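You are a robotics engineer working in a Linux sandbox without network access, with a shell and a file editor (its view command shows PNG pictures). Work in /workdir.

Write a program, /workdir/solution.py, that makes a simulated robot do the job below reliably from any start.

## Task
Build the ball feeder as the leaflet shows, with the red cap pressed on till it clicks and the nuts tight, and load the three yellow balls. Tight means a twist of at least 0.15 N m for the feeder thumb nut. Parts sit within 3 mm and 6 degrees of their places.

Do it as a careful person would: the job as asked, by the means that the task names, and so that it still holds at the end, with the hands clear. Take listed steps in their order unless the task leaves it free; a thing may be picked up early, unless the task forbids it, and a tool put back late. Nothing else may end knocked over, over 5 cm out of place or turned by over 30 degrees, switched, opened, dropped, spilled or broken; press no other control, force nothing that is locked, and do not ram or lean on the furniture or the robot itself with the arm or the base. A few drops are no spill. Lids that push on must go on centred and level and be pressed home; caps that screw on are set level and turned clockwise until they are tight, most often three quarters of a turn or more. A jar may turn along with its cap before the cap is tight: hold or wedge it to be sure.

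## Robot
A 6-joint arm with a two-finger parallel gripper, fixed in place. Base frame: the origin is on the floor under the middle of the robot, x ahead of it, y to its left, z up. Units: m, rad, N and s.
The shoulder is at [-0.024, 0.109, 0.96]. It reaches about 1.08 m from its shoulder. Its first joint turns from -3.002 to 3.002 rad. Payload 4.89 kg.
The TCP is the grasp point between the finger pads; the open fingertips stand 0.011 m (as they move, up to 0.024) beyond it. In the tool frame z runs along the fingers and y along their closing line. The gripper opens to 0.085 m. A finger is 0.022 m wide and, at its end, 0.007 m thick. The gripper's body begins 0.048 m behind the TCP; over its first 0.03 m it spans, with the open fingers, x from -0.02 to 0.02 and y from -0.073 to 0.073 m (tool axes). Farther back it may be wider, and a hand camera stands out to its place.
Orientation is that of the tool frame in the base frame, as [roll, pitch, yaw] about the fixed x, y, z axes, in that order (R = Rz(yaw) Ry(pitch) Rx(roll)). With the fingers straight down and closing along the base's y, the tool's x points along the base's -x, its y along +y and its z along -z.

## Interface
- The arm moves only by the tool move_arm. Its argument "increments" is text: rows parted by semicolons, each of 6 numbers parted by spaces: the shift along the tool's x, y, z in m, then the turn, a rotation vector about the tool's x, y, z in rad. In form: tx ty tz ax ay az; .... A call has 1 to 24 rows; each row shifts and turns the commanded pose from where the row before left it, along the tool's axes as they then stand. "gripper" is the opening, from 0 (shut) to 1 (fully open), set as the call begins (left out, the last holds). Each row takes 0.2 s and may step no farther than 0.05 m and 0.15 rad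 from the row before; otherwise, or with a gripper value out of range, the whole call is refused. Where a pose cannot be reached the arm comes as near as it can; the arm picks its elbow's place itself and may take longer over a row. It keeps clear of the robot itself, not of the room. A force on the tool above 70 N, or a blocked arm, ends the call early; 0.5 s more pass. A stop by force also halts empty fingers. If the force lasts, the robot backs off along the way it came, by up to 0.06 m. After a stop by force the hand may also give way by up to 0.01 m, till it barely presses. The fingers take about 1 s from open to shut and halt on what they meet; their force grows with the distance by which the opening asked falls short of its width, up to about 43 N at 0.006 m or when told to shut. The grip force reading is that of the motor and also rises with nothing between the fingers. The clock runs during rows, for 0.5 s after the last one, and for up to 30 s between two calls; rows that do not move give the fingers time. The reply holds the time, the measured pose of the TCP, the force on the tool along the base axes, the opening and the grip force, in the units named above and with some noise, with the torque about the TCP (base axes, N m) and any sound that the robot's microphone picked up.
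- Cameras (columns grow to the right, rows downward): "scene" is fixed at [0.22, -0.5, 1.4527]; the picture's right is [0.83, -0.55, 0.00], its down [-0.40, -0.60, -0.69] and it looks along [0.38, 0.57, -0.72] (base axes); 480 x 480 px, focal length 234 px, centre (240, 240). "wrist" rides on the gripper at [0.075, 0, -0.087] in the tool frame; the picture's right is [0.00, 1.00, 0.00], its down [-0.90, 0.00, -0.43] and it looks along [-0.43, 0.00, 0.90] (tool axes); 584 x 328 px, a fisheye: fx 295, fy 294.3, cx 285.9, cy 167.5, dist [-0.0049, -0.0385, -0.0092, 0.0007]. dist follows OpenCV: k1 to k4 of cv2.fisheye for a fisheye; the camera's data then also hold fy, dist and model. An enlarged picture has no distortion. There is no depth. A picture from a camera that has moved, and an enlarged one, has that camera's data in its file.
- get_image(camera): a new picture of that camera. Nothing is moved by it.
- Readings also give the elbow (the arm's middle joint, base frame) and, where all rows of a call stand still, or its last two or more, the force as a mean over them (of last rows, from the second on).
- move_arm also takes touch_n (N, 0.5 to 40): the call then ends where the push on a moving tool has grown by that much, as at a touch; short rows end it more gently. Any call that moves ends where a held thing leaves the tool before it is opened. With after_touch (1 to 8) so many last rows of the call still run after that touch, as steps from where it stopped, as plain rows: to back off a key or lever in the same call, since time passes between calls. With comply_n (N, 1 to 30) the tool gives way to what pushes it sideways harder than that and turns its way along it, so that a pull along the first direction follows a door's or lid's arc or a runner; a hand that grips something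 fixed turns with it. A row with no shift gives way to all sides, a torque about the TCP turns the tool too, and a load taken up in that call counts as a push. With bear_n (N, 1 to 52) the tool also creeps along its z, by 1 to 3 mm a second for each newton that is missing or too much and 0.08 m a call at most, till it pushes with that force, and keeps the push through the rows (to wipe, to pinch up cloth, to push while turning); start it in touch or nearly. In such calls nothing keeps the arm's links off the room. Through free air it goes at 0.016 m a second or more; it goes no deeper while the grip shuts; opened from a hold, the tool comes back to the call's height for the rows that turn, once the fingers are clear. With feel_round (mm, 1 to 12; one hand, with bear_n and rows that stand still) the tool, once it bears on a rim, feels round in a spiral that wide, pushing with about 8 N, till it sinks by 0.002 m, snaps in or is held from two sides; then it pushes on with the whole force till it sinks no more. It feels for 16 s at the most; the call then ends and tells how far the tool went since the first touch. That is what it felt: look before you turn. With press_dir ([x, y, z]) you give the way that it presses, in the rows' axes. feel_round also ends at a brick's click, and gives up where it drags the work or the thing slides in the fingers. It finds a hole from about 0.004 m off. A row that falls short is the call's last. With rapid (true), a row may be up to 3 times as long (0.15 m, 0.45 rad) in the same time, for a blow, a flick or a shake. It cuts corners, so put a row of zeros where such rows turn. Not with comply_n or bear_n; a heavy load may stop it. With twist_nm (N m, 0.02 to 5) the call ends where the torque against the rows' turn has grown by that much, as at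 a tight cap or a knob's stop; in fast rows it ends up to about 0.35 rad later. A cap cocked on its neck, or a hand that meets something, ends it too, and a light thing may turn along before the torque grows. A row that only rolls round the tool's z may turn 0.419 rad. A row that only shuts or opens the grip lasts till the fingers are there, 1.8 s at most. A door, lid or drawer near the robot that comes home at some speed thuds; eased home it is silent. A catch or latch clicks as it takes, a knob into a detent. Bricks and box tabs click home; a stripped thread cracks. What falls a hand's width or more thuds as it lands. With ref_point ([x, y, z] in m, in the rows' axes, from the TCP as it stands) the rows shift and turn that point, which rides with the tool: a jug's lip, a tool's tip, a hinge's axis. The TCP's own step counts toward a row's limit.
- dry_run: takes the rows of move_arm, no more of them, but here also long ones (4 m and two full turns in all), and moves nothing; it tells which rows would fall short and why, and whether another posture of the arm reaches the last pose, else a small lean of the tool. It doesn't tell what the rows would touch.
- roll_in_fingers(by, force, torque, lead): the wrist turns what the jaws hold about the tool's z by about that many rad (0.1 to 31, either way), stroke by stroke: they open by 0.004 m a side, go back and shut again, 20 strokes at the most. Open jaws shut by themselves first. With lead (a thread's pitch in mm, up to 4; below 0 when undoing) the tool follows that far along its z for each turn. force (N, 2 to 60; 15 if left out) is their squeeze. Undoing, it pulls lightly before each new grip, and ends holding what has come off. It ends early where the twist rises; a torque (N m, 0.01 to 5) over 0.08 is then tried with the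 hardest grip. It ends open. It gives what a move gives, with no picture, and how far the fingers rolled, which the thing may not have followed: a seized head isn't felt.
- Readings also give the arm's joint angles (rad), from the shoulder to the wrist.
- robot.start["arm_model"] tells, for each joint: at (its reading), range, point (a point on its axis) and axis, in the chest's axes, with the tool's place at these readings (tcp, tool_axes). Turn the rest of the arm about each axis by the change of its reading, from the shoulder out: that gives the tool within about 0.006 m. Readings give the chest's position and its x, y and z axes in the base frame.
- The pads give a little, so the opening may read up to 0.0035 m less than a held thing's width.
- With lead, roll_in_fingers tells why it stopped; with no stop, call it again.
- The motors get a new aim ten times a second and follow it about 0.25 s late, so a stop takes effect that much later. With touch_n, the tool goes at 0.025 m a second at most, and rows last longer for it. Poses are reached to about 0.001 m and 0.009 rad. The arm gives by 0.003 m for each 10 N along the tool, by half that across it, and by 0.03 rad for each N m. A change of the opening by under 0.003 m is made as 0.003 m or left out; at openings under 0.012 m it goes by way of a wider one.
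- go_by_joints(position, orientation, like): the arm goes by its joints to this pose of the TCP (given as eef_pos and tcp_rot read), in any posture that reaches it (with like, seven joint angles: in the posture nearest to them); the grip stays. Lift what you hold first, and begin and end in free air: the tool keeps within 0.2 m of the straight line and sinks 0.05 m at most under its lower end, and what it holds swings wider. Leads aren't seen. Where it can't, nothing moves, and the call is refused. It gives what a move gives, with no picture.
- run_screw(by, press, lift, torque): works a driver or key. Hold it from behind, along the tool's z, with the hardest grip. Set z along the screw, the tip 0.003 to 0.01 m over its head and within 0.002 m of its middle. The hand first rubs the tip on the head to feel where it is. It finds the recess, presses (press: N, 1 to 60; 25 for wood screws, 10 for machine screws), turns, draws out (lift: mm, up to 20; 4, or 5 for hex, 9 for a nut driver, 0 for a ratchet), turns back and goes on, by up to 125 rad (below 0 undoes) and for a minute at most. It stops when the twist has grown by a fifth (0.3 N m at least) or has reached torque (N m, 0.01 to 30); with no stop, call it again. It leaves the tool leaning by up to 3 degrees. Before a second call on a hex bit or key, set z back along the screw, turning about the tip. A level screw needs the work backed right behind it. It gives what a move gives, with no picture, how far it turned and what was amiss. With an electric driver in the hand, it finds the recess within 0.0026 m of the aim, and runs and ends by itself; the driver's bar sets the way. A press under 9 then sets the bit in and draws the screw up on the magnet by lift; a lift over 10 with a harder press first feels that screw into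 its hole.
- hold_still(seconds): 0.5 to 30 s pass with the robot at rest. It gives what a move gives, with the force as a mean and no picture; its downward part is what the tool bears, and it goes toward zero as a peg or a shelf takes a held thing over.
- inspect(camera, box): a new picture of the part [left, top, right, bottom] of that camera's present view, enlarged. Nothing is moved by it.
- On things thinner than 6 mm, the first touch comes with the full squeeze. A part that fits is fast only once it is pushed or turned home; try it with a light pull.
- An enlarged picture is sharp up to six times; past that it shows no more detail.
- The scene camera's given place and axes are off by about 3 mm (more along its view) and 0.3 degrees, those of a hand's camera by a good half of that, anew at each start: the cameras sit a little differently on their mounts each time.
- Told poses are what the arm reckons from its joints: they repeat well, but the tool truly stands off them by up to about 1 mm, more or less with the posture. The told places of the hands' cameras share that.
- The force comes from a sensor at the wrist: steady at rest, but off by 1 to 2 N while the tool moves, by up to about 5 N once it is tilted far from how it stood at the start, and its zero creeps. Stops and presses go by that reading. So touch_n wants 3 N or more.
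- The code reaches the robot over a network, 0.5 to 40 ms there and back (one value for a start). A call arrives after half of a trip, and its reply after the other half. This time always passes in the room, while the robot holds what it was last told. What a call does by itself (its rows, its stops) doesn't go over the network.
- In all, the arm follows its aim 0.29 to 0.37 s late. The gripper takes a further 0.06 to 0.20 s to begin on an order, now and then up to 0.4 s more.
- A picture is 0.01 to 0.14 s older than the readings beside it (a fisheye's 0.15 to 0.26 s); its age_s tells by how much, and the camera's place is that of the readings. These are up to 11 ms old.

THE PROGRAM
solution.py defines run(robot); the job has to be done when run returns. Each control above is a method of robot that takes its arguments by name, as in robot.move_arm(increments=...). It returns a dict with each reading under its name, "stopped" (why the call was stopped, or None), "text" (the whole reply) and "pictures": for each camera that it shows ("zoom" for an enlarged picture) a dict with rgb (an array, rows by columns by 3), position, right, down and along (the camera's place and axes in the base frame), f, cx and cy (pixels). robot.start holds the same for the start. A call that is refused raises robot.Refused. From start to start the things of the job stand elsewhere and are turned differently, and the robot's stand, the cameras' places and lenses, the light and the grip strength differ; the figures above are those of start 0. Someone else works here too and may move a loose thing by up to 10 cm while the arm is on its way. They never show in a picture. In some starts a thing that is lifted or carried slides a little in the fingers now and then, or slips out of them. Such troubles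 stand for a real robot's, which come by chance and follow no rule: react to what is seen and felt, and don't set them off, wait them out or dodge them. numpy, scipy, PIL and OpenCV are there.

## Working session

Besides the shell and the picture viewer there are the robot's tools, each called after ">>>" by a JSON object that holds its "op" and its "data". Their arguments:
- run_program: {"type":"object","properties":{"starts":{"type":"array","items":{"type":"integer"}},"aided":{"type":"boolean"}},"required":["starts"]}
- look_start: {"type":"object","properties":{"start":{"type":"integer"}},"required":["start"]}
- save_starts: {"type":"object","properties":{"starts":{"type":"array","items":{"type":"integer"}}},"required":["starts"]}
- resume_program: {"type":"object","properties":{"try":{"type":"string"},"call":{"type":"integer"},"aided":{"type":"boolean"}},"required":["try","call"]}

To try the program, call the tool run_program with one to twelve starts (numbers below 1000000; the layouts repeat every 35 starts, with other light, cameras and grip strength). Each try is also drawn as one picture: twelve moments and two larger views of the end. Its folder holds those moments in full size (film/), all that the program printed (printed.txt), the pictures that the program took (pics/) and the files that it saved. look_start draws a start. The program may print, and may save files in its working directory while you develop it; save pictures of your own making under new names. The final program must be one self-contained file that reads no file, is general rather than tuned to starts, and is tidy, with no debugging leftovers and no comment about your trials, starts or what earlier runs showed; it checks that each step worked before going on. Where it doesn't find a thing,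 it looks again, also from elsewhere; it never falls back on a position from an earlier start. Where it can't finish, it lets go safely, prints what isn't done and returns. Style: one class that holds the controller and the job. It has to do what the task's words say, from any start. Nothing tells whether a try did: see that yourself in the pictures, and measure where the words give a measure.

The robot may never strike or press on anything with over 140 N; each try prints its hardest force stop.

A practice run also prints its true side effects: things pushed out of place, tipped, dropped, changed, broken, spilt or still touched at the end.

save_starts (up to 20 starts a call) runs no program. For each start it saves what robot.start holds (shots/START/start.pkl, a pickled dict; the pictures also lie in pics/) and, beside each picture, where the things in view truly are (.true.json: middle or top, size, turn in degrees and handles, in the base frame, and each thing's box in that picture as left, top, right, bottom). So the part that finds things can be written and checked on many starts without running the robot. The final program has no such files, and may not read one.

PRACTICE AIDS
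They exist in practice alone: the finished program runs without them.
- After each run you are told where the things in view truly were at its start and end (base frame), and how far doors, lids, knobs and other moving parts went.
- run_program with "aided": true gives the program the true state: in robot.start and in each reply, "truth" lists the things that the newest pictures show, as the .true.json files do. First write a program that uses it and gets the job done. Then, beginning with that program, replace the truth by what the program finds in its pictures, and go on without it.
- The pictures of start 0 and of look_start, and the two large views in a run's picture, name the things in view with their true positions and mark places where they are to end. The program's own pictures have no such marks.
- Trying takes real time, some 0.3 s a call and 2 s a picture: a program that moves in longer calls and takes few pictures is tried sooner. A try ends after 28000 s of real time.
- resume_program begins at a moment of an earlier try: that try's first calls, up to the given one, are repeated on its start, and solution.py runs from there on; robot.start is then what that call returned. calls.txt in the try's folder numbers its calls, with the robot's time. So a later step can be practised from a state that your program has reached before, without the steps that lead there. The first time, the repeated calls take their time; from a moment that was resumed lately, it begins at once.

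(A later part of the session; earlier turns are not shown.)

>>> {"op": "run_program", "data": {"starts": [0,7,13,15]}}

```text
start 0: the program ran to its end; ended at 1256 s after 566 calls; force stops 0; side effects: feeder ball0 broken; feeder ball1 broken; feeder ball2 broken; picture: runs/021_start0/film.png
truly, at the start (base frame, m): feeder base middle [0.605, 0.154, 0.809], turned -96.0 degrees; gear motor middle [0.678, 0.539, 0.801], turned -78.0 degrees; ball chute middle [0.491, -0.094, 0.764], turned 94.0 degrees; lower deck middle [0.508, 0.365, 0.757], turned -90.0 degrees; pocket disc middle [0.47, 0.55, 0.757], turned 149.0 degrees; top deck middle [0.688, 0.364, 0.756], turned -90.0 degrees; long spacer middle [0.686, 0.0, 0.779], turned -90.0 degrees; short spacer middle [0.498, -0.012, 0.769], turned 150.0 degrees; feeder ball middle [0.51, -0.24, 0.768], turned -90.0 degrees; long spacer middle [0.686, -0.05, 0.779], turned -90.0 degrees; short spacer middle [0.471, 0.047, 0.747], turned -164.0 degrees; feeder ball middle [0.584, -0.24, 0.768], turned -90.0 degrees; long spacer middle [0.686, -0.1, 0.779], turned -90.0 degrees; short spacer middle [0.551, -0.029, 0.769], turned 43.0 degrees; feeder ball middle [0.718, -0.253, 0.768], turned 44.0 degrees; feeder tube middle [0.683, -0.168, 0.788], turned -90.0 degrees
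truly, at the end (base frame, m): feeder base middle [0.605, 0.154, 0.809], turned -96.0 degrees; ball chute middle [0.552, 0.159, 0.768], turned -96.0 degrees; lower deck middle [0.606, 0.162, 0.823], turned -96.0 degrees; pocket disc middle [0.605, 0.154, 0.842], turned 174.0 degrees; top deck middle [0.605, 0.162, 0.869], turned -96.0 degrees; long spacer middle [0.537, 0.124, 0.783], turned -87.0 degrees; feeder ball middle [0.51, -0.24, 0.766], turned -88.0 degrees; feeder ball middle [0.584, -0.24, 0.766], turned -90.0 degrees; long spacer middle [0.664, 0.11, 0.783], turned -32.0 degrees; feeder ball middle [0.718, -0.253, 0.766], turned 44.0 degrees; feeder tube middle [0.601, 0.114, 0.906], turned -65.0 degrees; feeder thumb nut middle [0.537, 0.123, 0.874], turned 43.0 degrees; feeder parts board middle [0.598, -0.12, 0.75], turned -90.0 degrees; ball feeder leaflet middle [0.915, 0.163, 0.873], turned -98.0 degrees
a finger met something beside the short spacer
the fingers did not close on the ball
the fingers did not close on the ball
the fingers did not close on the ball
no ball could be made out
on.py", line 1370, in build
    self.fit_part(STEPS[len(self.built) - 1])
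    ~~~~~~~~~~~~~^^^^^^^^^^^^^^^^^^^^^^^^^^^^
  File "solution.py", line 1427, in <lambda>
    setattr(FeederJob, name, lambda self, *a, **k: fn(self, old, *a, **k))
                                                   ~~^^^^^^^^^^^^^^^^^^^^
  File "solution.py", line 1480, in _
    try: return old(J, step)
                ~~~^^^^^^^^^
  File "solution.py", line 1346, in fit_part
    spin = self.fetch(step)
  File "solution.py", line 1276, in fetch
    thing = self.find(step.name, place)
  File "solution.py", line 942, in find
    raise RuntimeError(f'no {name} could be made out')
RuntimeError: no ball could be made out

start 7: the program ran to its end; ended at 1137 s after 633 calls; force stops 0; side effects: none; picture: runs/021_start7/film.png
truly, at the start (base frame, m): feeder base middle [0.718, 0.25, 0.809], turned -90.0 degrees; gear motor middle [0.804, 0.645, 0.801], turned -37.0 degrees; ball chute middle [0.631, 0.032, 0.764], turned 98.0 degrees; lower deck middle [0.618, 0.46, 0.757], turned -90.0 degrees; pocket disc middle [0.578, 0.654, 0.757], turned -166.0 degrees; top deck middle [0.798, 0.46, 0.756], turned -90.0 degrees; short spacer middle [0.714, 0.148, 0.756], turned 167.0 degrees; feeder ball middle [0.624, -0.133, 0.768], turned -93.0 degrees; long spacer middle [0.81, 0.048, 0.779], turned -93.0 degrees; feeder ball middle [0.698, -0.136, 0.768], turned -93.0 degrees; long spacer middle [0.807, -0.002, 0.779], turned -93.0 degrees; feeder ball middle [0.772, -0.14, 0.768], turned -93.0 degrees; feeder tube middle [0.801, -0.069, 0.788], turned -93.0 degrees; loading collar middle [0.711, -0.069, 0.761], turned -93.0 degrees; feeder thumb nut middle [0.702, 0.074, 0.756], turned -170.0 degrees; feeder thumb nut middle [0.826, -0.142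, 0.756], turned -14.0 degrees
truly, at the end (base frame, m): feeder base middle [0.718, 0.25, 0.809], turned -90.0 degrees; ball chute middle [0.665, 0.25, 0.768], turned -90.0 degrees; lower deck middle [0.718, 0.258, 0.823], turned -90.0 degrees; pocket disc middle [0.718, 0.25, 0.842], turned -179.0 degrees; top deck middle [0.798, 0.46, 0.756], turned -90.0 degrees; short spacer middle [0.714, 0.148, 0.756], turned 167.0 degrees; long spacer middle [0.718, 0.324, 0.783], turned -85.0 degrees; short spacer middle [0.718, 0.324, 0.84], turned -83.0 degrees; feeder ball middle [0.698, -0.136, 0.768], turned -93.0 degrees; long spacer middle [0.654, 0.213, 0.783], turned -142.0 degrees; short spacer middle [0.782, 0.213, 0.84], turned -33.0 degrees; feeder ball middle [0.772, -0.14, 0.768], turned -93.0 degrees; feeder tube middle [0.572, 0.325, 0.78], turned -67.0 degrees; loading collar middle [0.578, 0.545, 0.761], turned -102.0 degrees; feeder thumb nut middle [0.578, 0.426, 0.756], turned -133.0 degrees; shaft cap middle [0.718, 0.25, 0.858], turned -105.0 degrees
the pocket disc slipped out of the fingers
no tube could be made out
no tube could be made out
no motor is to be seen
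no tube could be made out
name, lambda self, *a, **k: fn(self, old, *a, **k))
                                                   ~~^^^^^^^^^^^^^^^^^^^^
  File "solution.py", line 1480, in _
    try: return old(J, step)
                ~~~^^^^^^^^^
  File "solution.py", line 1346, in fit_part
    spin = self.fetch(step)
  File "solution.py", line 1282, in fetch
    place = self.make_ready(thing)
  File "solution.py", line 1244, in make_ready
    if self.rearrange(self.find(other.part.name, self.middle(other)), spot):
                      ~~~~~~~~~^^^^^^^^^^^^^^^^^^^^^^^^^^^^^^^^^^^^^
  File "solution.py", line 942, in find
    raise RuntimeError(f'no {name} could be made out')
RuntimeError: no tube could be made out

start 13: the program ran to its end; ended at 1343 s after 620 calls; force stops 0; side effects: none; picture: runs/021_start13/film.png
truly, at the start (base frame, m): feeder base middle [0.793, 0.152, 0.809], turned -91.0 degrees; gear motor middle [0.83, 0.541, 0.801], turned -92.0 degrees; ball chute middle [0.669, -0.106, 0.764], turned -88.0 degrees; lower deck middle [0.665, 0.354, 0.757], turned -90.0 degrees; pocket disc middle [0.697, 0.544, 0.757], turned -69.0 degrees; top deck middle [0.845, 0.353, 0.756], turned -90.0 degrees; long spacer middle [0.842, -0.004, 0.779], turned -89.0 degrees; short spacer middle [0.69, -0.029, 0.769], turned -172.0 degrees; feeder ball middle [0.634, -0.186, 0.768], turned -110.0 degrees; long spacer middle [0.843, -0.054, 0.779], turned -89.0 degrees; short spacer middle [0.693, -0.203, 0.769], turned -112.0 degrees; feeder ball middle [0.746, -0.246, 0.768], turned -89.0 degrees; long spacer middle [0.844, -0.104, 0.779], turned -89.0 degrees; short spacer middle [0.788, -0.105, 0.769], turned -89.0 degrees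; feeder ball middle [0.82, -0.244, 0.768], turned -89.0 degrees; feeder tube middle [0.843, -0.172, 0.788], turned -89.0 degrees
truly, at the end (base frame, m): feeder base middle [0.793, 0.152, 0.809], turned -91.0 degrees; gear motor middle [0.793, 0.152, 0.805], turned -92.0 degrees; ball chute middle [0.74, 0.153, 0.768], turned -91.0 degrees; lower deck middle [0.794, 0.16, 0.823], turned -92.0 degrees; pocket disc middle [0.793, 0.152, 0.842], turned -92.0 degrees; top deck middle [0.793, 0.16, 0.869], turned -92.0 degrees; feeder ball middle [0.634, -0.186, 0.768], turned -110.0 degrees; long spacer middle [0.856, 0.114, 0.783], turned -97.0 degrees; short spacer middle [0.728, 0.117, 0.84], turned -97.0 degrees; feeder ball middle [0.746, -0.246, 0.768], turned -89.0 degrees; long spacer middle [0.728, 0.117, 0.783], turned -29.0 degrees; feeder ball middle [0.82, -0.244, 0.768], turned -89.0 degrees; feeder tube middle [0.668, 0.369, 0.788], turned -114.0 degrees; loading collar middle [0.582, -0.016, 0.753], turned -36.0 degrees; green plug middle [0.752, 0.766, 0.746], turned -90.0 degrees; green plug middle [0.752, 0.854, 0.746], turned -90.0 degrees
the nut slipped out of the fingers
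the fingers did not close on the ball
the fingers did not close on the ball
there is no place to look from
bda>
    setattr(FeederJob, name, lambda self, *a, **k: fn(self, old, *a, **k))
                                                   ~~^^^^^^^^^^^^^^^^^^^^
  File "solution.py", line 1453, in _
    t0 = time.process_time(); v = old(J, *a, **k); T = [t for t in J.loose if t.view is v]
                                  ~~~^^^^^^^^^^^^
  File "solution.py", line 830, in scan
    view = self.survey(np.r_[point[:2], self.bench + 0.02], distance)
  File "solution.py", line 824, in survey
    self.aim(point, distance, **how)
    ~~~~~~~~^^^^^^^^^^^^^^^^^^^^^^^^
  File "solution.py", line 819, in aim
    raise RuntimeError('there is no place to look from')
RuntimeError: there is no place to look from

start 15: the program ran to its end; ended at 1411 s after 557 calls; force stops 0; side effects: none; picture: runs/021_start15/film.png
truly, at the start (base frame, m): feeder base middle [0.738, 0.204, 0.809], turned -94.0 degrees; gear motor middle [0.799, 0.579, 0.801], turned 49.0 degrees; ball chute middle [0.569, -0.05, 0.764], turned -110.0 degrees; lower deck middle [0.609, 0.411, 0.757], turned -89.0 degrees; pocket disc middle [0.618, 0.604, 0.757], turned 125.0 degrees; top deck middle [0.789, 0.414, 0.756], turned -89.0 degrees; long spacer middle [0.786, 0.05, 0.779], turned -90.0 degrees; short spacer middle [0.67, -0.041, 0.769], turned -27.0 degrees; feeder ball middle [0.601, -0.134, 0.768], turned 11.0 degrees; long spacer middle [0.786, 0.0, 0.779], turned -90.0 degrees; short spacer middle [0.731, -0.024, 0.769], turned -99.0 degrees; feeder ball middle [0.63, -0.198, 0.768], turned -116.0 degrees; long spacer middle [0.786, -0.05, 0.779], turned -90.0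 degrees; short spacer middle [0.637, -0.048, 0.769], turned 99.0 degrees; feeder ball middle [0.758, -0.19, 0.768], turned -90.0 degrees; feeder tube middle [0.783, -0.118, 0.788], turned -90.0 degrees
truly, at the end (base frame, m): feeder base middle [0.738, 0.204, 0.809], turned -93.0 degrees; gear motor middle [0.738, 0.204, 0.805], turned -4.0 degrees; ball chute middle [0.685, 0.207, 0.768], turned -94.0 degrees; lower deck middle [0.739, 0.212, 0.823], turned -94.0 degrees; feeder ball middle [0.601, -0.134, 0.768], turned 11.0 degrees; feeder ball middle [0.63, -0.198, 0.768], turned -116.0 degrees; long spacer middle [0.672, 0.171, 0.783], turned -144.0 degrees; feeder ball middle [0.758, -0.19, 0.768], turned -89.0 degrees; feeder parts board middle [0.698, -0.07, 0.75], turned -90.0 degrees; ball feeder leaflet middle [1.01, 0.121, 0.873], turned -90.0 degrees
the motor does not go onto its seat
a finger met something beside the nut
the fingers did not close on the ball
the fingers did not close on the ball
the fingers did not close on the ball
the fingers did not close on the ball
PS[len(self.built) - 1])
    ~~~~~~~~~~~~~^^^^^^^^^^^^^^^^^^^^^^^^^^^^
  File "solution.py", line 1427, in <lambda>
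    setattr(FeederJob, name, lambda self, *a, **k: fn(self, old, *a, **k))
                                                   ~~^^^^^^^^^^^^^^^^^^^^
  File "solution.py", line 1480, in _
    try: return old(J, step)
                ~~~^^^^^^^^^
  File "solution.py", line 1346, in fit_part
    spin = self.fetch(step)
  File "solution.py", line 1280, in fetch
    self.take(thing, plan.grip)
    ~~~~~~~~~^^^^^^^^^^^^^^^^^^
  File "solution.py", line 1122, in take
    raise RuntimeError(f'the fingers did not close on the {name}')
RuntimeError: the fingers did not close on the ball
```

```bash
cd /workdir; for r in runs/021_*; do echo == $r; grep -E "^(STEP|MISHAP|NOT|END|Trace|[A-Za-z]*Error)" $r/log.txt | awk '/^STEP/{printf "%s:%s ", $2, $(NF-2); next}{print}' | cut -c1-300; done
```

```text
== runs/021_start0
0:20 1:44 2:68 3:93 4:113 5:135 6:161 7:186 8:216 9:237 10:262 MISHAP a finger met something beside the short spacer
10:274 11:298 12:322 13:354 14:386 15:418 16:438 17:460 MISHAP the fingers did not close on the ball
17:473 MISHAP the fingers did not close on the ball
17:490 MISHAP the fingers did not close on the ball
17:507 MISHAP no ball could be made out
Traceback (most recent call last):
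RuntimeError: no ball could be made out
END calls 566 wall 2445
== runs/021_start13
0:20 1:49 2:72 3:92 4:114 5:137 6:160 7:186 8:210 9:233 10:255 11:276 12:296 13:328 14:358 MISHAP the nut slipped out of the fingers
14:372 MISHAP the fingers did not close on the ball
14:552 MISHAP the fingers did not close on the ball
14:575 MISHAP there is no place to look from
Traceback (most recent call last):
RuntimeError: there is no place to look from
END calls 620 wall 2434
== runs/021_start15
0:20 1:44 MISHAP the motor does not go onto its seat
1:105 2:128 3:151 4:172 5:193 6:218 7:241 8:266 9:287 10:308 11:333 12:357 MISHAP a finger met something beside the nut
12:367 13:398 14:430 15:461 16:491 17:514 MISHAP the fingers did not close on the ball
17:525 MISHAP the fingers did not close on the ball
17:536 MISHAP the fingers did not close on the ball
17:547 MISHAP the fingers did not close on the ball
Traceback (most recent call last):
RuntimeError: the fingers did not close on the ball
END calls 557 wall 2847
== runs/021_start7
0:20 1:45 2:68 3:89 4:112 5:133 6:157 MISHAP the pocket disc slipped out of the fingers
6:171 7:195 8:221 9:245 10:273 MISHAP no tube could be made out
10:339 MISHAP no tube could be made out
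10:454 MISHAP no motor is to be seen
10:531 MISHAP no tube could be made out
Traceback (most recent call last):
RuntimeError: no tube could be made out
END calls 633 wall 1751
```

```bash
cd /workdir
awk '/^STEP 12/,/^STEP 13/' runs/021_start0/log.txt | tail -32 | cut -c1-330; awk '/^STEP 17/,/^MISHAP/' runs/021_start0/log.txt | head -20 | cut -c1-200;  awk '/^STEP 17/,/^MISHAP/' runs/021_start15/log.txt | grep "gripper': 0.0" | cut -c1-200
```

```text
  fit check_base base view 337 share 0.68  moved [-0.23 -0.36  0.15] [-0.   -0.    0.05] 
   #338 t564 move {'touch_n': 5} n=3 p=[663.9 111.6 910.8] F=[0.2, 0.4, 0.1] M=[-0.04, 0.03, 0.01] w=24.0 g=43  
   #339 t565 move  n=1 p=[665.8 110.4 910.8] F=[0.2, 0.4, 0.3] M=[-0.04, 0.04, 0.01] w=24.0 g=43  
   #340 t566 move  n=1 p=[665.8 110.5 910.9] F=[0.2, 0.5, 0.0] M=[-0.06, 0.04, 0.01] w=24.0 g=43  
   #341 t567 move  n=1 p=[664.8 111.1 911. ] F=[0.3, 0.1, 0.1] M=[0.0, 0.05, 0.0] w=24.0 g=43  
  align 3 calls, miss [ 0.37 -0.45 -0.15] [-3.2   4.57  1.14]
   #342 t569 move {'touch_n': 4} n=14 p=[665.1 110.5 900.7] F=[0.5, 0.0, 0.9] M=[-0.02, 0.05, 0.01] w=24.0 g=43 stopped in row 11: the force on the tool 
   #343 t570 hold {'seconds': 0.6} n=1 p=[665.1 110.5 900.7] F=[0.2, -0.1, 0.7] M=[0.01, 0.02, 0.01] w=24.0 g=42  
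   #344 t587 roll {'by': 3, 'lead': 1.0, 'torque': 0.25, 'force': 15} n=1 p=[665.5 110.1 900. ] F=[0.3, -0.1, 0.4] M=[0.04, 0.04, 0.0] w=35.5 g=0  {'fingers rolled': 3.002, 'strokes': 3}
  left 5.1  [0.6655, 0.1101, 0.9]
tcp_rot: [-3.135, 0.004, 2.152]
force: [0.3, -0.1, 0.4]
mean force: [0.36, -0.19, 0.21]
ft_torque: [0.04, 0.04, 0.0]
opening: 0.0355
gripper_force: 0.1
joint angles: [-0.037, 0.408, 0.0, 1.719, 2.126, 1.578, 0.953]
elbow: [0.229, 0.001, 1.3499]
chest position: [0.0, 0.0001, 0.96]
chest axes: [[1.0, 0.0, 0.0], [0.0, 1.0, 0.0], [0.0, 0.0, 1.0]]
fingers rolled: 3.002
strokes: 3 [-3.135, 0.004, 2.152]
   #346 t616 roll {'by': 6, 'lead': 1.0, 'torque': 0.25, 'force': 15} n=1 p=[665.1 110.7 899.4] F=[0.4, 0.2, 0.6] M=[-0.01, 0.09, 0.0] w=35.5 g=0  {'fingers rolled': 6.004, 'strokes': 4}
  left 4.5  [-3.12, -0.002, 2.433]
   #348 t683 roll {'by': 31, 'lead': 1.0, 'torque': 0.25, 'force': 15} n=1 p=[665.3 110.9 896.9] F=[0.4, 0.1, 0.2] M=[-0.01, 0.06, 0.0] w=36.5 g=0  {'fingers rolled': 17.628, 'strokes': 7}
  left 2.0  [3.131, 0.025, 0.508]
   #350 t742 roll {'by': 31, 'lead': 1.0, 'torque': 0.25, 'force': 15} n=1 p=[665.2 110.7 896.2] F=[0.5, 0.1, -0.1] M=[-0.01, 0.08, -0.01] w=35.2 g=0 the twist at the wrist rose to the torque asked for {'fingers rolled': 11.188, 'strokes': 6}
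  left 1.3  [-3.122, -0.009, 2.697]
   #352 t743 move {'gripper': 0.39} n=2 p=[665.2 110.7 896.3] F=[0.4, 0.3, 0.3] M=[-0.03, 0.08, 0.0] w=35.2 g=0  
   #353 t744 move  n=5 p=[665.5 111.4 922.6] F=[0.3, 0.3, 0.1] M=[-0.03, 0.05, -0.01] w=35.2 g=0  
  fit confirm nut view 354 share 0.55 like 2.38 moved [-0.58 -0.14 -0.05] [ 0.   -0.03  0.04] 
STEP 13 nut after call 354 wall 1442
STEP 17 ball after call 460 wall 2224
   #461 t1095 move {'gripper': 1.0} n=13 p=[ 499.2 -239.7 1062.3] F=[0.3, 0.5, -0.1] M=[-0.05, 0.06, 0.01] w=85.1 g=0  
  scan 462 0.1s ball 3.82, ball 3.73
   #463 t1097 move {'gripper': 1.0} n=8 p=[ 534.5 -158.7  923.6] F=[0.4, -0.7, -0.5] M=[0.06, 0.01, -0.07] w=85.1 g=0  
  tri ball True view 464 mid [ 511.51 -241.03  767.65] foot 8.2 tilt 0.0 like 2.92 views 462 464 0.1s
  plan ball 1.0s cost 0.71 lean 0 take [  0.  -0. -15.] put [-0.12 -0.08  9.44]
   #465 t1101 move {'gripper': 0.59} n=9 p=[ 511.5 -241.1  825. ] F=[0.3, 0.3, 0.1] M=[-0.04, 0.06, 0.0] w=50.4 g=0  
  fit take ball view 466 share 1.00 like 2.92 moved [-0.04  0.82  0.  ] [ 0. -0.  0.] 
   #467 t1102 move  n=1 p=[ 511.5 -241.1  825.1] F=[0.2, 0.3, 0.2] M=[-0.03, 0.05, 0.0] w=50.4 g=0  
   #468 t1103 move  n=1 p=[ 512.1 -240.2  825.1] F=[0.4, 0.4, 0.1] M=[-0.04, 0.07, -0.01] w=50.4 g=0  
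  align 2 calls, miss [-0.58 -0.03 -0.06] [-0.91 -1.83  1.79]
   #469 t1106 move {'touch_n': 4} n=12 p=[ 511.6 -239.9  785.1] F=[0.2, 0.1, 0.0] M=[-0.01, 0.03, 0.0] w=50.4 g=0  
   #470 t1107 move {'gripper': 0.0} n=2 p=[ 511.6 -239.9  785.1] F=[0.2, -0.1, -0.1] M=[0.02, 0.03, 0.01] w=28.8 g=34  {'heard': 'crack'}
   #471 t1109 move {'gripper': 0.59} n=2 p=[ 511.6 -239.9  785.1] F=[0.6, 0.0, -0.2] M=[0.02, 0.09, 0.01] w=49.6 g=0  
   #472 t1110 move  n=4 p=[ 511.4 -239.6  824.9] F=[0.4, 0.2, 0.0] M=[0.0, 0.07, 0.01] w=49.6 g=0  
MISHAP the fingers did not close on the ball
STEP 17 ball after call 473 wall 2253
   #474 t1115 move {'gripper': 1.0} n=7 p=[ 498.8 -237.  1061.6] F=[0.3, 0.4, -0.2] M=[-0.07, 0.05, -0.01] w=85.1 g=0  
  scan 475 0.1s ball 3.75, ball 2.72
   #476 t1117 move {'gripper': 1.0} n=8 p=[ 547.4 -164.8  921.9] F=[0.1, -0.1, -0.4] M=[0.0, -0.02, -0.03] w=85.1 g=0  
   #522 t1353 move {'gripper': 0.0} n=2 p=[ 758.  -191.7  785.4] F=[0.3, -0.1, 0.3] M=[0.03, 0.05, 0.01] w=33.3 g=23  
   #533 t1372 move {'gripper': 0.0} n=2 p=[ 758.  -191.4  785.3] F=[0.4, -0.1, 0.0] M=[0.02, 0.06, 0.01] w=33.3 g=24  
   #544 t1390 move {'gripper': 0.0} n=2 p=[ 758.3 -191.   785.5] F=[-0.1, -0.3, 0.2] M=[0.05, 0.01, 0.01] w=33.3 g=23  
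   #555 t1408 move {'gripper': 0.0} n=2 p=[ 758.3 -191.4  785.2] F=[0.0, -0.4, 0.3] M=[0.06, 0.01, 0.01] w=33.3 g=25  
```

```bash
cd /workdir && for s in 0 15; do awk '/^STEP 15/,/^STEP 17/' runs/021_start$s/log.txt | grep -vE "^   #.*(n=1 p|gripper': 1.0)" | grep -E "^STEP|^  [a-z]|gripper': 0.0|feel|stopped" | cut -c1-170; done; awk '/^STEP 1 /,/^MISHAP/' runs/021_start15/log.txt | awk '/^MISHAP/{exit}1' | grep -E "^STEP|^  [a-z]|gripper': 0.0|feel|stopped" | cut -c1-210
```

```text
STEP 15 tube after call 418 wall 2109
  scan 420 0.3s collar 3.87, ball 3.79, ball 3.63, ball ring 3.35, tube 3.10
  tri tube True view 422 mid [ 684.72 -167.6   787.65] foot 8.2 tilt 0.0 like 2.07 views 420 422 0.6s
  plan tube 0.2s cost 0.02 lean 0 take [ -0.    -0.   -30.38] put [-0.12 -0.08 -5.46]
  fit take tube view 424 share 0.72 like 2.32 moved [-0.63 -0.59 -0.  ] [-0.05 -0.05  0.23] 
  align 1 calls, miss [-0.25 -0.63  0.37] [-2.44 -2.27  1.42]
   #427 t1042 move {'gripper': 0.0} n=2 p=[ 684.1 -167.4  821.7] F=[0.1, 0.5, 2.9] M=[-0.02, 0.09, 0.01] w=48.3 g=42  
  inhand tube view 431 like 1.99 moved [0.13 0.81 0.15] [ 0.03 -0.05  0.06]
  fit check_base base view 432 share 0.66  moved [-0.47 -0.32  0.24] [-0.   -0.   -0.11] 
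  align 0 calls, miss [ 0.1  -0.07  0.33] [ 0.72 -2.6  -0.84]
   #434 t1054 move {'touch_n': 7} n=14 p=[601.6 114.  939.6] F=[0.6, -0.1, 0.4] M=[0.03, 0.05, 0.01] w=48.3 g=42 stopped in row 14: the force on the tool 
  lower left -0.2
  fit confirm tube view 438 share 0.70 like 2.14 moved [-0.07 -0.05 -0.04] [-0.13 -0.12 -0.1 ] 
STEP 16 collar after call 438 wall 2161
  scan 440 0.3s ball 3.81, ball 3.71, collar 3.67, ball ring 3.02
  tri collar True view 442 mid [ 594.5  -172.76  760.65] foot 8.2 tilt 0.0 like 2.76 views 440 442 1.0s
  plan collar 0.4s cost 0.26 lean 0 take [  0.    -0.   -70.64] put [-0.12 -0.08 -5.56]
  fit take collar view 445 share 0.66 like 2.55 moved [-0.1   0.73  0.  ] [-0.01 -0.01 -0.07] 
  align 0 calls, miss [ 0.09  0.33 -0.14] [-2.84 -4.9   1.54]
   #447 t1074 move {'gripper': 0.0} n=2 p=[ 594.1 -172.2  777.7] F=[0.4, 0.4, 0.7] M=[-0.06, 0.06, 0.01] w=57.6 g=42  
  inhand collar view 451 like 2.03 moved [-0.15 -0.57 -0.3 ] [0.06 0.21 0.1 ]
  fit check_base base view 452 share 0.68  moved [ 0.18 -0.33  0.14] [-0. -0.  0.] 
  align 2 calls, miss [ 0.09 -0.41  0.4 ] [ 1.89 -1.16  3.77]
   #456 t1087 move {'touch_n': 7} n=11 p=[601.5 114.7 965.6] F=[0.6, 0.2, 0.6] M=[-0.02, 0.08, 0.01] w=57.6 g=41 stopped in row 11: the force on the tool 
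  lower left -1.9
  fit confirm collar view 460 share 0.35 like 1.81 moved [-0.55  0.25  0.11] [-0.23 -0.23  0.42] 
STEP 17 ball after call 460 wall 2224
STEP 15 tube after call 461 wall 2631
  scan 463 0.4s 
  scan 465 0.5s 
  scan 467 0.5s ball ring 2.46
  scan 469 0.4s ball 3.81, ball 3.79, ball 3.72, collar 3.70, ball ring 3.49, tube 2.99, ball ring 2.79, tube 2.49
  scan 471 0.4s collar 3.87, ball 3.80, ball ring 3.06, tube 2.90
  tri tube True view 473 mid [ 782.55 -118.17  788.9 ] foot 8.2 tilt 0.0 like 2.29 views 471 473 0.6s
  plan tube 0.2s cost 0.02 lean 0 take [-0.   -0.   -8.42] put [-0.03 -0.02 -3.29]
  fit take tube view 475 share 0.79 like 2.27 moved [-0.08  0.1  -0.  ] [-0.02 -0.02 -1.32] 
  align 2 calls, miss [ 0.38 -0.65  0.52] [-5.57  2.6  -0.36]
   #479 t1288 move {'gripper': 0.0} n=2 p=[ 782.3 -117.4  822.5] F=[0.5, -0.2, 0.5] M=[0.03, 0.08, 0.01] w=47.9 g=24  
  inhand tube view 483 like 1.93 moved [-0.06  0.57  0.02] [ 0.03 -0.14  0.03]
  fit check_base base view 484 share 0.75  moved [-0.    0.11 -0.26] [-0.    0.   -0.07] 
  align 1 calls, miss [ 0.03  0.21 -0.52] [-6.43  2.77 -4.  ]
   #487 t1301 move {'touch_n': 7} n=14 p=[735.9 162.8 940.1] F=[0.4, -0.3, 0.5] M=[0.0, 0.03, 0.01] w=47.9 g=25 stopped in row 14: the force on the tool 
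  lower left 0.2
  fit confirm tube view 491 share 0.74 like 2.13 moved [-0.36 -0.52  0.18] [-0.12 -0.06 -0.87] 
STEP 16 collar after call 491 wall 2704
  scan 493 0.3s collar 3.87, ball 3.83, ball 3.78, ball ring 3.36, ball ring 2.65
  tri collar True view 495 mid [659.84 -23.26 761.9 ] foot 8.2 tilt 0.0 like 2.82 views 493 495 1.0s
  plan collar 0.3s cost 0.18 lean 0 take [ -0.    -0.   -12.87] put [-0.03 -0.02 -3.35]
  fit take collar view 498 share 0.68 like 2.62 moved [ 0.1   0.04 -0.  ] [0.   0.02 2.34] 
  align 2 calls, miss [-0.01 -0.05  0.7 ] [-1.89 -1.24  4.79]
   #502 t1322 move {'gripper': 0.0} n=2 p=[660.2 -23.2 778. ] F=[0.1, -0.2, 0.1] M=[0.04, 0.04, 0.0] w=58.7 g=25  
  inhand collar view 506 like 2.06 moved [ 0.04 -0.24  0.23] [ 0.05  0.03 -0.07]
  fit check_base base view 507 share 0.71  moved [-0.   -0.19  0.02] [-0.    0.    0.02] 
  align 1 calls, miss [-0.16  0.4   0.02] [-6.63 -0.98  3.42]
   #510 t1334 move {'touch_n': 7} n=11 p=[736.8 162.4 966.1] F=[0.4, -0.3, 1.2] M=[0.03, 0.04, 0.01] w=58.7 g=25 stopped in row 11: the force on the tool 
  lower left -1.5
  fit confirm collar view 514 share 0.40 like 1.98 moved [-0.02 -0.56  0.03] [-0.07 -0.73  0.38] 
STEP 17 ball after call 514 wall 2763
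STEP 1 motor after call 44 wall 146
  scan 46 0.9s motor 3.43, tube 2.46
  tri motor True view 48 mid [800.59 578.62 788.9 ] foot 8.3 tilt 0.0 like 2.60 views 46 48 0.5s
  plan motor 0.0s cost 0.81 lean -16 take [ 12.11 -10.46  49.17] put [ -1.06 -15.99  -3.74]
  fit take motor view 50 share 0.48 like 2.18 moved [ 0.09 -0.44  0.  ] [ 0.    0.02 -0.23] 
  align 2 calls, miss [-0.31  0.15  0.87] [2.48 2.78 3.52]
   #54 t112 move {'gripper': 0.0} n=2 p=[798.3 575.  837.3] F=[0.2, 0.5, -0.2] M=[-0.06, 0.03, -0.01] w=7.9 g=25  
  inhand motor view 58 like 1.50 moved [-0.   -0.85 -0.04] [-0.22  0.02 -1.2 ]
  fit check_base base view 59 share 0.85  moved [ 0.02 -0.   -0.09] [-0.    0.    0.16] 
   #60 t124 move {'touch_n': 5} n=24 p=[735.2 202.4 878.1] F=[0.1, -0.4, -1.3] M=[-0.1, 0.01, -0.03] w=7.9 g=25 stopped in row 24: the force on the tool 
  inhand motor view 64 like 1.51 moved [ 1.26 -0.45 -1.42] [-0.33 -0.72 -1.39]
  fit check_base base view 65 share 0.84  moved [ 0.18 -0.13  0.03] [-0.    0.   -0.02] 
   #66 t136 move {'touch_n': 5} n=24 p=[737.2 203.1 878.3] F=[0.5, -0.1, -1.4] M=[-0.07, 0.09, -0.04] w=7.9 g=24 stopped in row 24: the force on the tool 
  inhand motor view 70 like 1.86 moved [-26.5   -0.31  -3.27] [  0.19 -51.16   0.12]
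  fit check_base base view 71 share 0.83  moved [-0.19  0.15 -0.03] [ 0.   -0.   -0.02] 
   #73 t150 move {'touch_n': 5} n=9 p=[751.2 202.5 874.6] F=[-1.0, -0.1, -2.2] M=[0.04, -0.22, 0.05] w=7.9 g=25 stopped in row 5: the force on the tool  
  inhand motor view 77 like 1.84 moved [-1.02 -0.39  0.16] [-0.75 -0.7   0.98]
  fit check_base base view 78 share 0.89  moved [-0.55  0.16  0.02] [-0.   -0.   -0.06] 
   #79 t161 move {'touch_n': 5} n=24 p=[751.  203.3 884.1] F=[-0.8, 0.0, -1.9] M=[0.04, -0.22, 0.06] w=7.9 g=25 stopped in row 21: the force on the tool 
```

```bash
cd /workdir; wc -l src/*.py; cat src/a_head.py
```

```text
  176 src/a_head.py
  201 src/b_arm.py
  393 src/c_vision.py
  243 src/d_world.py
  374 src/e_job.py
 1387 total
"""Builds the ball feeder as its leaflet shows and loads it with the three yellow balls.

Every part has a solid model. Parts are spotted by colour and outline in the hand camera's
pictures and located by fitting the model's edges. Poses are 4 x 4 matrices in the base frame.
"""
import itertools
import math
from types import SimpleNamespace as Record

import cv2
import numpy as np
from scipy import ndimage
from scipy.spatial.transform import Rotation

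MM = 0.001
UP = np.array([0.0, 0.0, 1.0])
BENCH_HEIGHT = 0.74     # nominal; measured on the feeder's base
BOARD = 0.008           # thickness of the boards that hold the parts


def shift(x=0.0, y=0.0, z=0.0):
    pose = np.eye(4)
    pose[:3, 3] = x, y, z
    return pose


def turn(x=0.0, y=0.0, z=0.0):
    """The pose that turns by this rotation vector."""
    pose = np.eye(4)
    pose[:3, :3] = cv2.Rodrigues(np.array([x, y, z], float))[0]
    return pose


def turn_of(pose):
    return Rotation.from_matrix(pose[:3, :3]).as_rotvec()


def placed(pose, point):
    """The same orientation at another point."""
    pose = pose.copy()
    pose[:3, 3] = point
    return pose


def apply(pose, points):
    return points @ pose[:3, :3].T + pose[:3, 3]


def unit(vectors):
    return vectors / np.maximum(np.linalg.norm(vectors, axis=-1, keepdims=True), 1e-12)


def ramp(values, low, high):
    return np.clip((values - low) / (high - low), 0, 1)


def tilt_of(pose):
    return math.acos(min(1.0, max(-1.0, pose[2, 2])))


inverse = np.linalg.inv
norm = np.linalg.norm


def prism(outline, *levels, role='solid', sideways=False):
    """A convex piece in mm: the hull of circles (x, y, r), widened at each level (z, by).

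    Its role is 'solid', 'hole' or 'paint'. A sideways piece has its outline in y, z and runs along x.
    """
    return Record(outline=np.array(outline, float) * MM, levels=np.array(levels, float) * MM,
                  role=role, axes=[2, 0, 1] if sideways else [0, 1, 2])


def lathe(*levels, at=(0, 0), role='solid'):
    return prism([(*at, 0)], *levels, role=role)


def bore(radius, low, high, at=(0, 0)):
    return lathe((low, radius), (high, radius), at=at, role='hole')


def box(x, y):
    return [(x, y, 0), (-x, y, 0), (-x, -y, 0), (x, -y, 0)]


RODS = [(37.0, 64.09), (-74.0, 0.0), (37.0, -64.09)]
DECK = [prism([(0, 0, 68)] + [(*rod, 10) for rod in RODS], (0, 0), (5, 0))]
DECK_HOLES = [bore(3.4, 0, 5, rod) for rod in RODS]
MOTOR_BODY = [(s * a, t * b, 0) for s in (1, -1) for t in (1, -1) for a, b in ((17.5, 13.9), (13.9, 17.5))]
CHUTE_WALL = [(31, 0, 0), (31, 32, 0), (-13, 25.5, 0), (-31, 15, 0), (-31, 0, 0)]
CHUTE_FLOOR = [(31, 0, 0), (31, 16, 0), (-31, 3, 0), (-31, 0, 0)]
LABEL = [(x, y, 0) for x in (-87.9, -31.95) for y in (-70.5, -61.4)]

# name: colour, number of turns about z that look alike (0: round), whether both ends are alike, pieces
SHAPES = {
    'base': ('grey', 1, False, [
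        prism(box(94.05, 87.43), (0, 0.7), (12, 0)), prism(LABEL, (12, 0), role='paint'),
        prism(box(21.2, 21.2), (12, 0), (17, 0)), prism(box(18.2, 18.2), (12, 0), (17, 0), role='hole'),
        *[lathe((12, 3), (20.5, 3), (22, 1.9), at=(x, -36)) for x in (-32, 32)],
        *[lathe((12, 2.95), (136.5, 2.95), (138, 2), at=rod) for rod in RODS]]),
    'chute': ('blue', 1, False, [
        prism(CHUTE_FLOOR, (-21.7, 0), (21.7, 0), sideways=True),
        *[prism(CHUTE_WALL, (x, 0), (x + 3.05, 0), sideways=True) for x in (-24.75, 21.7)],
        *[lathe((0, 7.5), (6, 7.5), at=(x, 17)) for x in (-32, 32)],
        *[bore(3.4, 0, 6, (x, 17)) for x in (-32, 32)]]),
    'motor': ('neutral', 4, False, [
        prism(MOTOR_BODY, (0, 0), (8, 0), (32, 0), (40, 0)), lathe((40, 16), (56, 16), (57, 15)),
        prism(box(2.8, 2.8), (57, 1.2), (98, 1.2), (100, 0)), lathe((100, 2.6), (106.5, 2.4))]),
    'long spacer': ('black', 0, True, [lathe((0, 7.5), (62, 7.5)), bore(3.4, 0, 62)]),
    'lower deck': ('grey', 1, False, [
        *DECK, *DECK_HOLES, bore(22.5, 0, 5, (0, -40)), lathe((5, 12), (19, 12)), bore(6.3, 0, 19)]),
    'pocket disc': ('orange', 4, False, [
        lathe((0, 65), (8, 65)), *[bore(22, 0, 8, at) for at in ((40, 0), (0, 40), (-40, 0), (0, -40))],
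        lathe((8, 12), (18, 12)), prism(box(4.15, 4.15), (0, 0), (18, 0), role='hole')]),
    'cap': ('red', 0, False, [lathe((0, 8.5), (8, 8.5), (11.5, 8.5), (13, 7))]),
    'short spacer': ('blue', 0, True, [lathe((0, 7.5), (42, 7.5)), bore(3.4, 0, 42)]),
    'top deck': ('grey', 1, False, [
        *DECK, *DECK_HOLES, bore(10.4, 0, 5), lathe((5, 28), (17, 28), at=(40, 0)),
        lathe((5, 24.7), (17, 26), at=(40, 0), role='hole'), bore(21.4, 0, 5, (40, 0))]),
    'nut': ('black and brass', 0, False, [
        lathe((0, 8), (4, 8)), lathe((4, 11.5), (15.3, 11.5), (16, 10.9)), bore(3.4, 0, 16),
        lathe((16, 4.9), role='paint'), lathe((0, 4.9), role='paint')]),
    'tube': ('clear', 0, True, [lathe((0, 24.2), (80, 24.2)), bore(21.2, 0, 80)]),
    'collar': ('orange', 0, False, [
        lathe((0, 27.5), (10, 27.5), (26, 29.5)), bore(24.6, 0, 8),
        lathe((8, 21.4), (10, 21.4), (26, 27.9), role='hole')]),
    'ball': ('yellow', 0, True, [
        lathe(*[(20 - 20 * math.cos(a), 20 * math.sin(a)) for a in np.linspace(0, math.pi, 13)])]),
    'ball ring': ('black and brass', 0, True, [lathe((0, 11), (3, 11)), bore(7.5, 0, 3)]),
}

VIVID = ('blue', 'red', 'orange', 'yellow')
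JAW_PLAY = 0.010        # by how much the open fingers clear a part
LEANS = [0] + [s * a for a in (8, 16, 24, 35, 45, 55, 90, 125, 135, 145) for s in (1, -1)] + [180]
ANY = range(0, 360, 15)
# name: where the fingertips go (mm, part frame), the width there, headings of the jaws (degrees; 0 closes along y)
GRIPS = {
    'chute': ((0, 20, 14), 49.5, (90, 270)),
    'motor': ((0, 0, 62), 8, (0, 90, 180, 270)),
    'long spacer': ((0, 0, 51), 15, ANY),
    'lower deck': ((0, 0, 7), 24, ANY),
    'pocket disc': ((0, 0, 9.8), 24, ANY),
    'cap': ((0, 0, 2), 17, ANY),
    'short spacer': ((0, 0, 25), 15, ANY),
    'top deck': ((40, 0, 7), 56, (60, 75, 90, 105, 120, 240, 255, 270, 285, 300)),
    'nut': ((0, 0, 4), 23.5, ANY),
    'tube': ((0, 0, 52), 48.4, ANY),
    'collar': ((0, 0, 10), 59, ANY),
    'ball': ((0, 0, 15), 40, ANY),
}


def step(name, x, y, z, lead_in, on='base', drop=0, steepest=1.0):
    """A part's seat (mm, in the frame of the base), how far above it the part first engages, the part
    that centres it, how far above the seat the fingers have to let go, and how far the hand may lean."""
    return Record(name=name, seat=shift(x * MM, y * MM, z * MM), lead_in=lead_in * MM, on=on, drop=drop * MM,
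                  steepest=steepest)


STEPS = [
    step('chute', 0, -53, 12, 10),
    step('motor', 0, 0, 12, 5),
    *[step('long spacer', *rod, 12, 126, drop=7) for rod in RODS],
    step('lower deck', 0, 0, 74, 64),
    step('pocket disc', 0, 0, 93, 26, on='motor'),
    step('cap', 0, 0, 111.5, 7, on='motor'),
    *[step('short spacer', *rod, 79, 59) for rod in RODS],
    step('top deck', 0, 0, 121, 17),
    *[step('nut', *rod, 126, 12, steepest=0.02) for rod in RODS],
    step('tube', 40, 0, 126, 12),
    step('collar', 40, 0, 198, 8, on='tube'),
    *[step('ball', 40, 0, z, 225 - z, on='tube', drop=212 - z) for z in (79, 119, 159)],
]
DOWN = np.diag([-1.0, 1.0, -1.0, 1.0])
```

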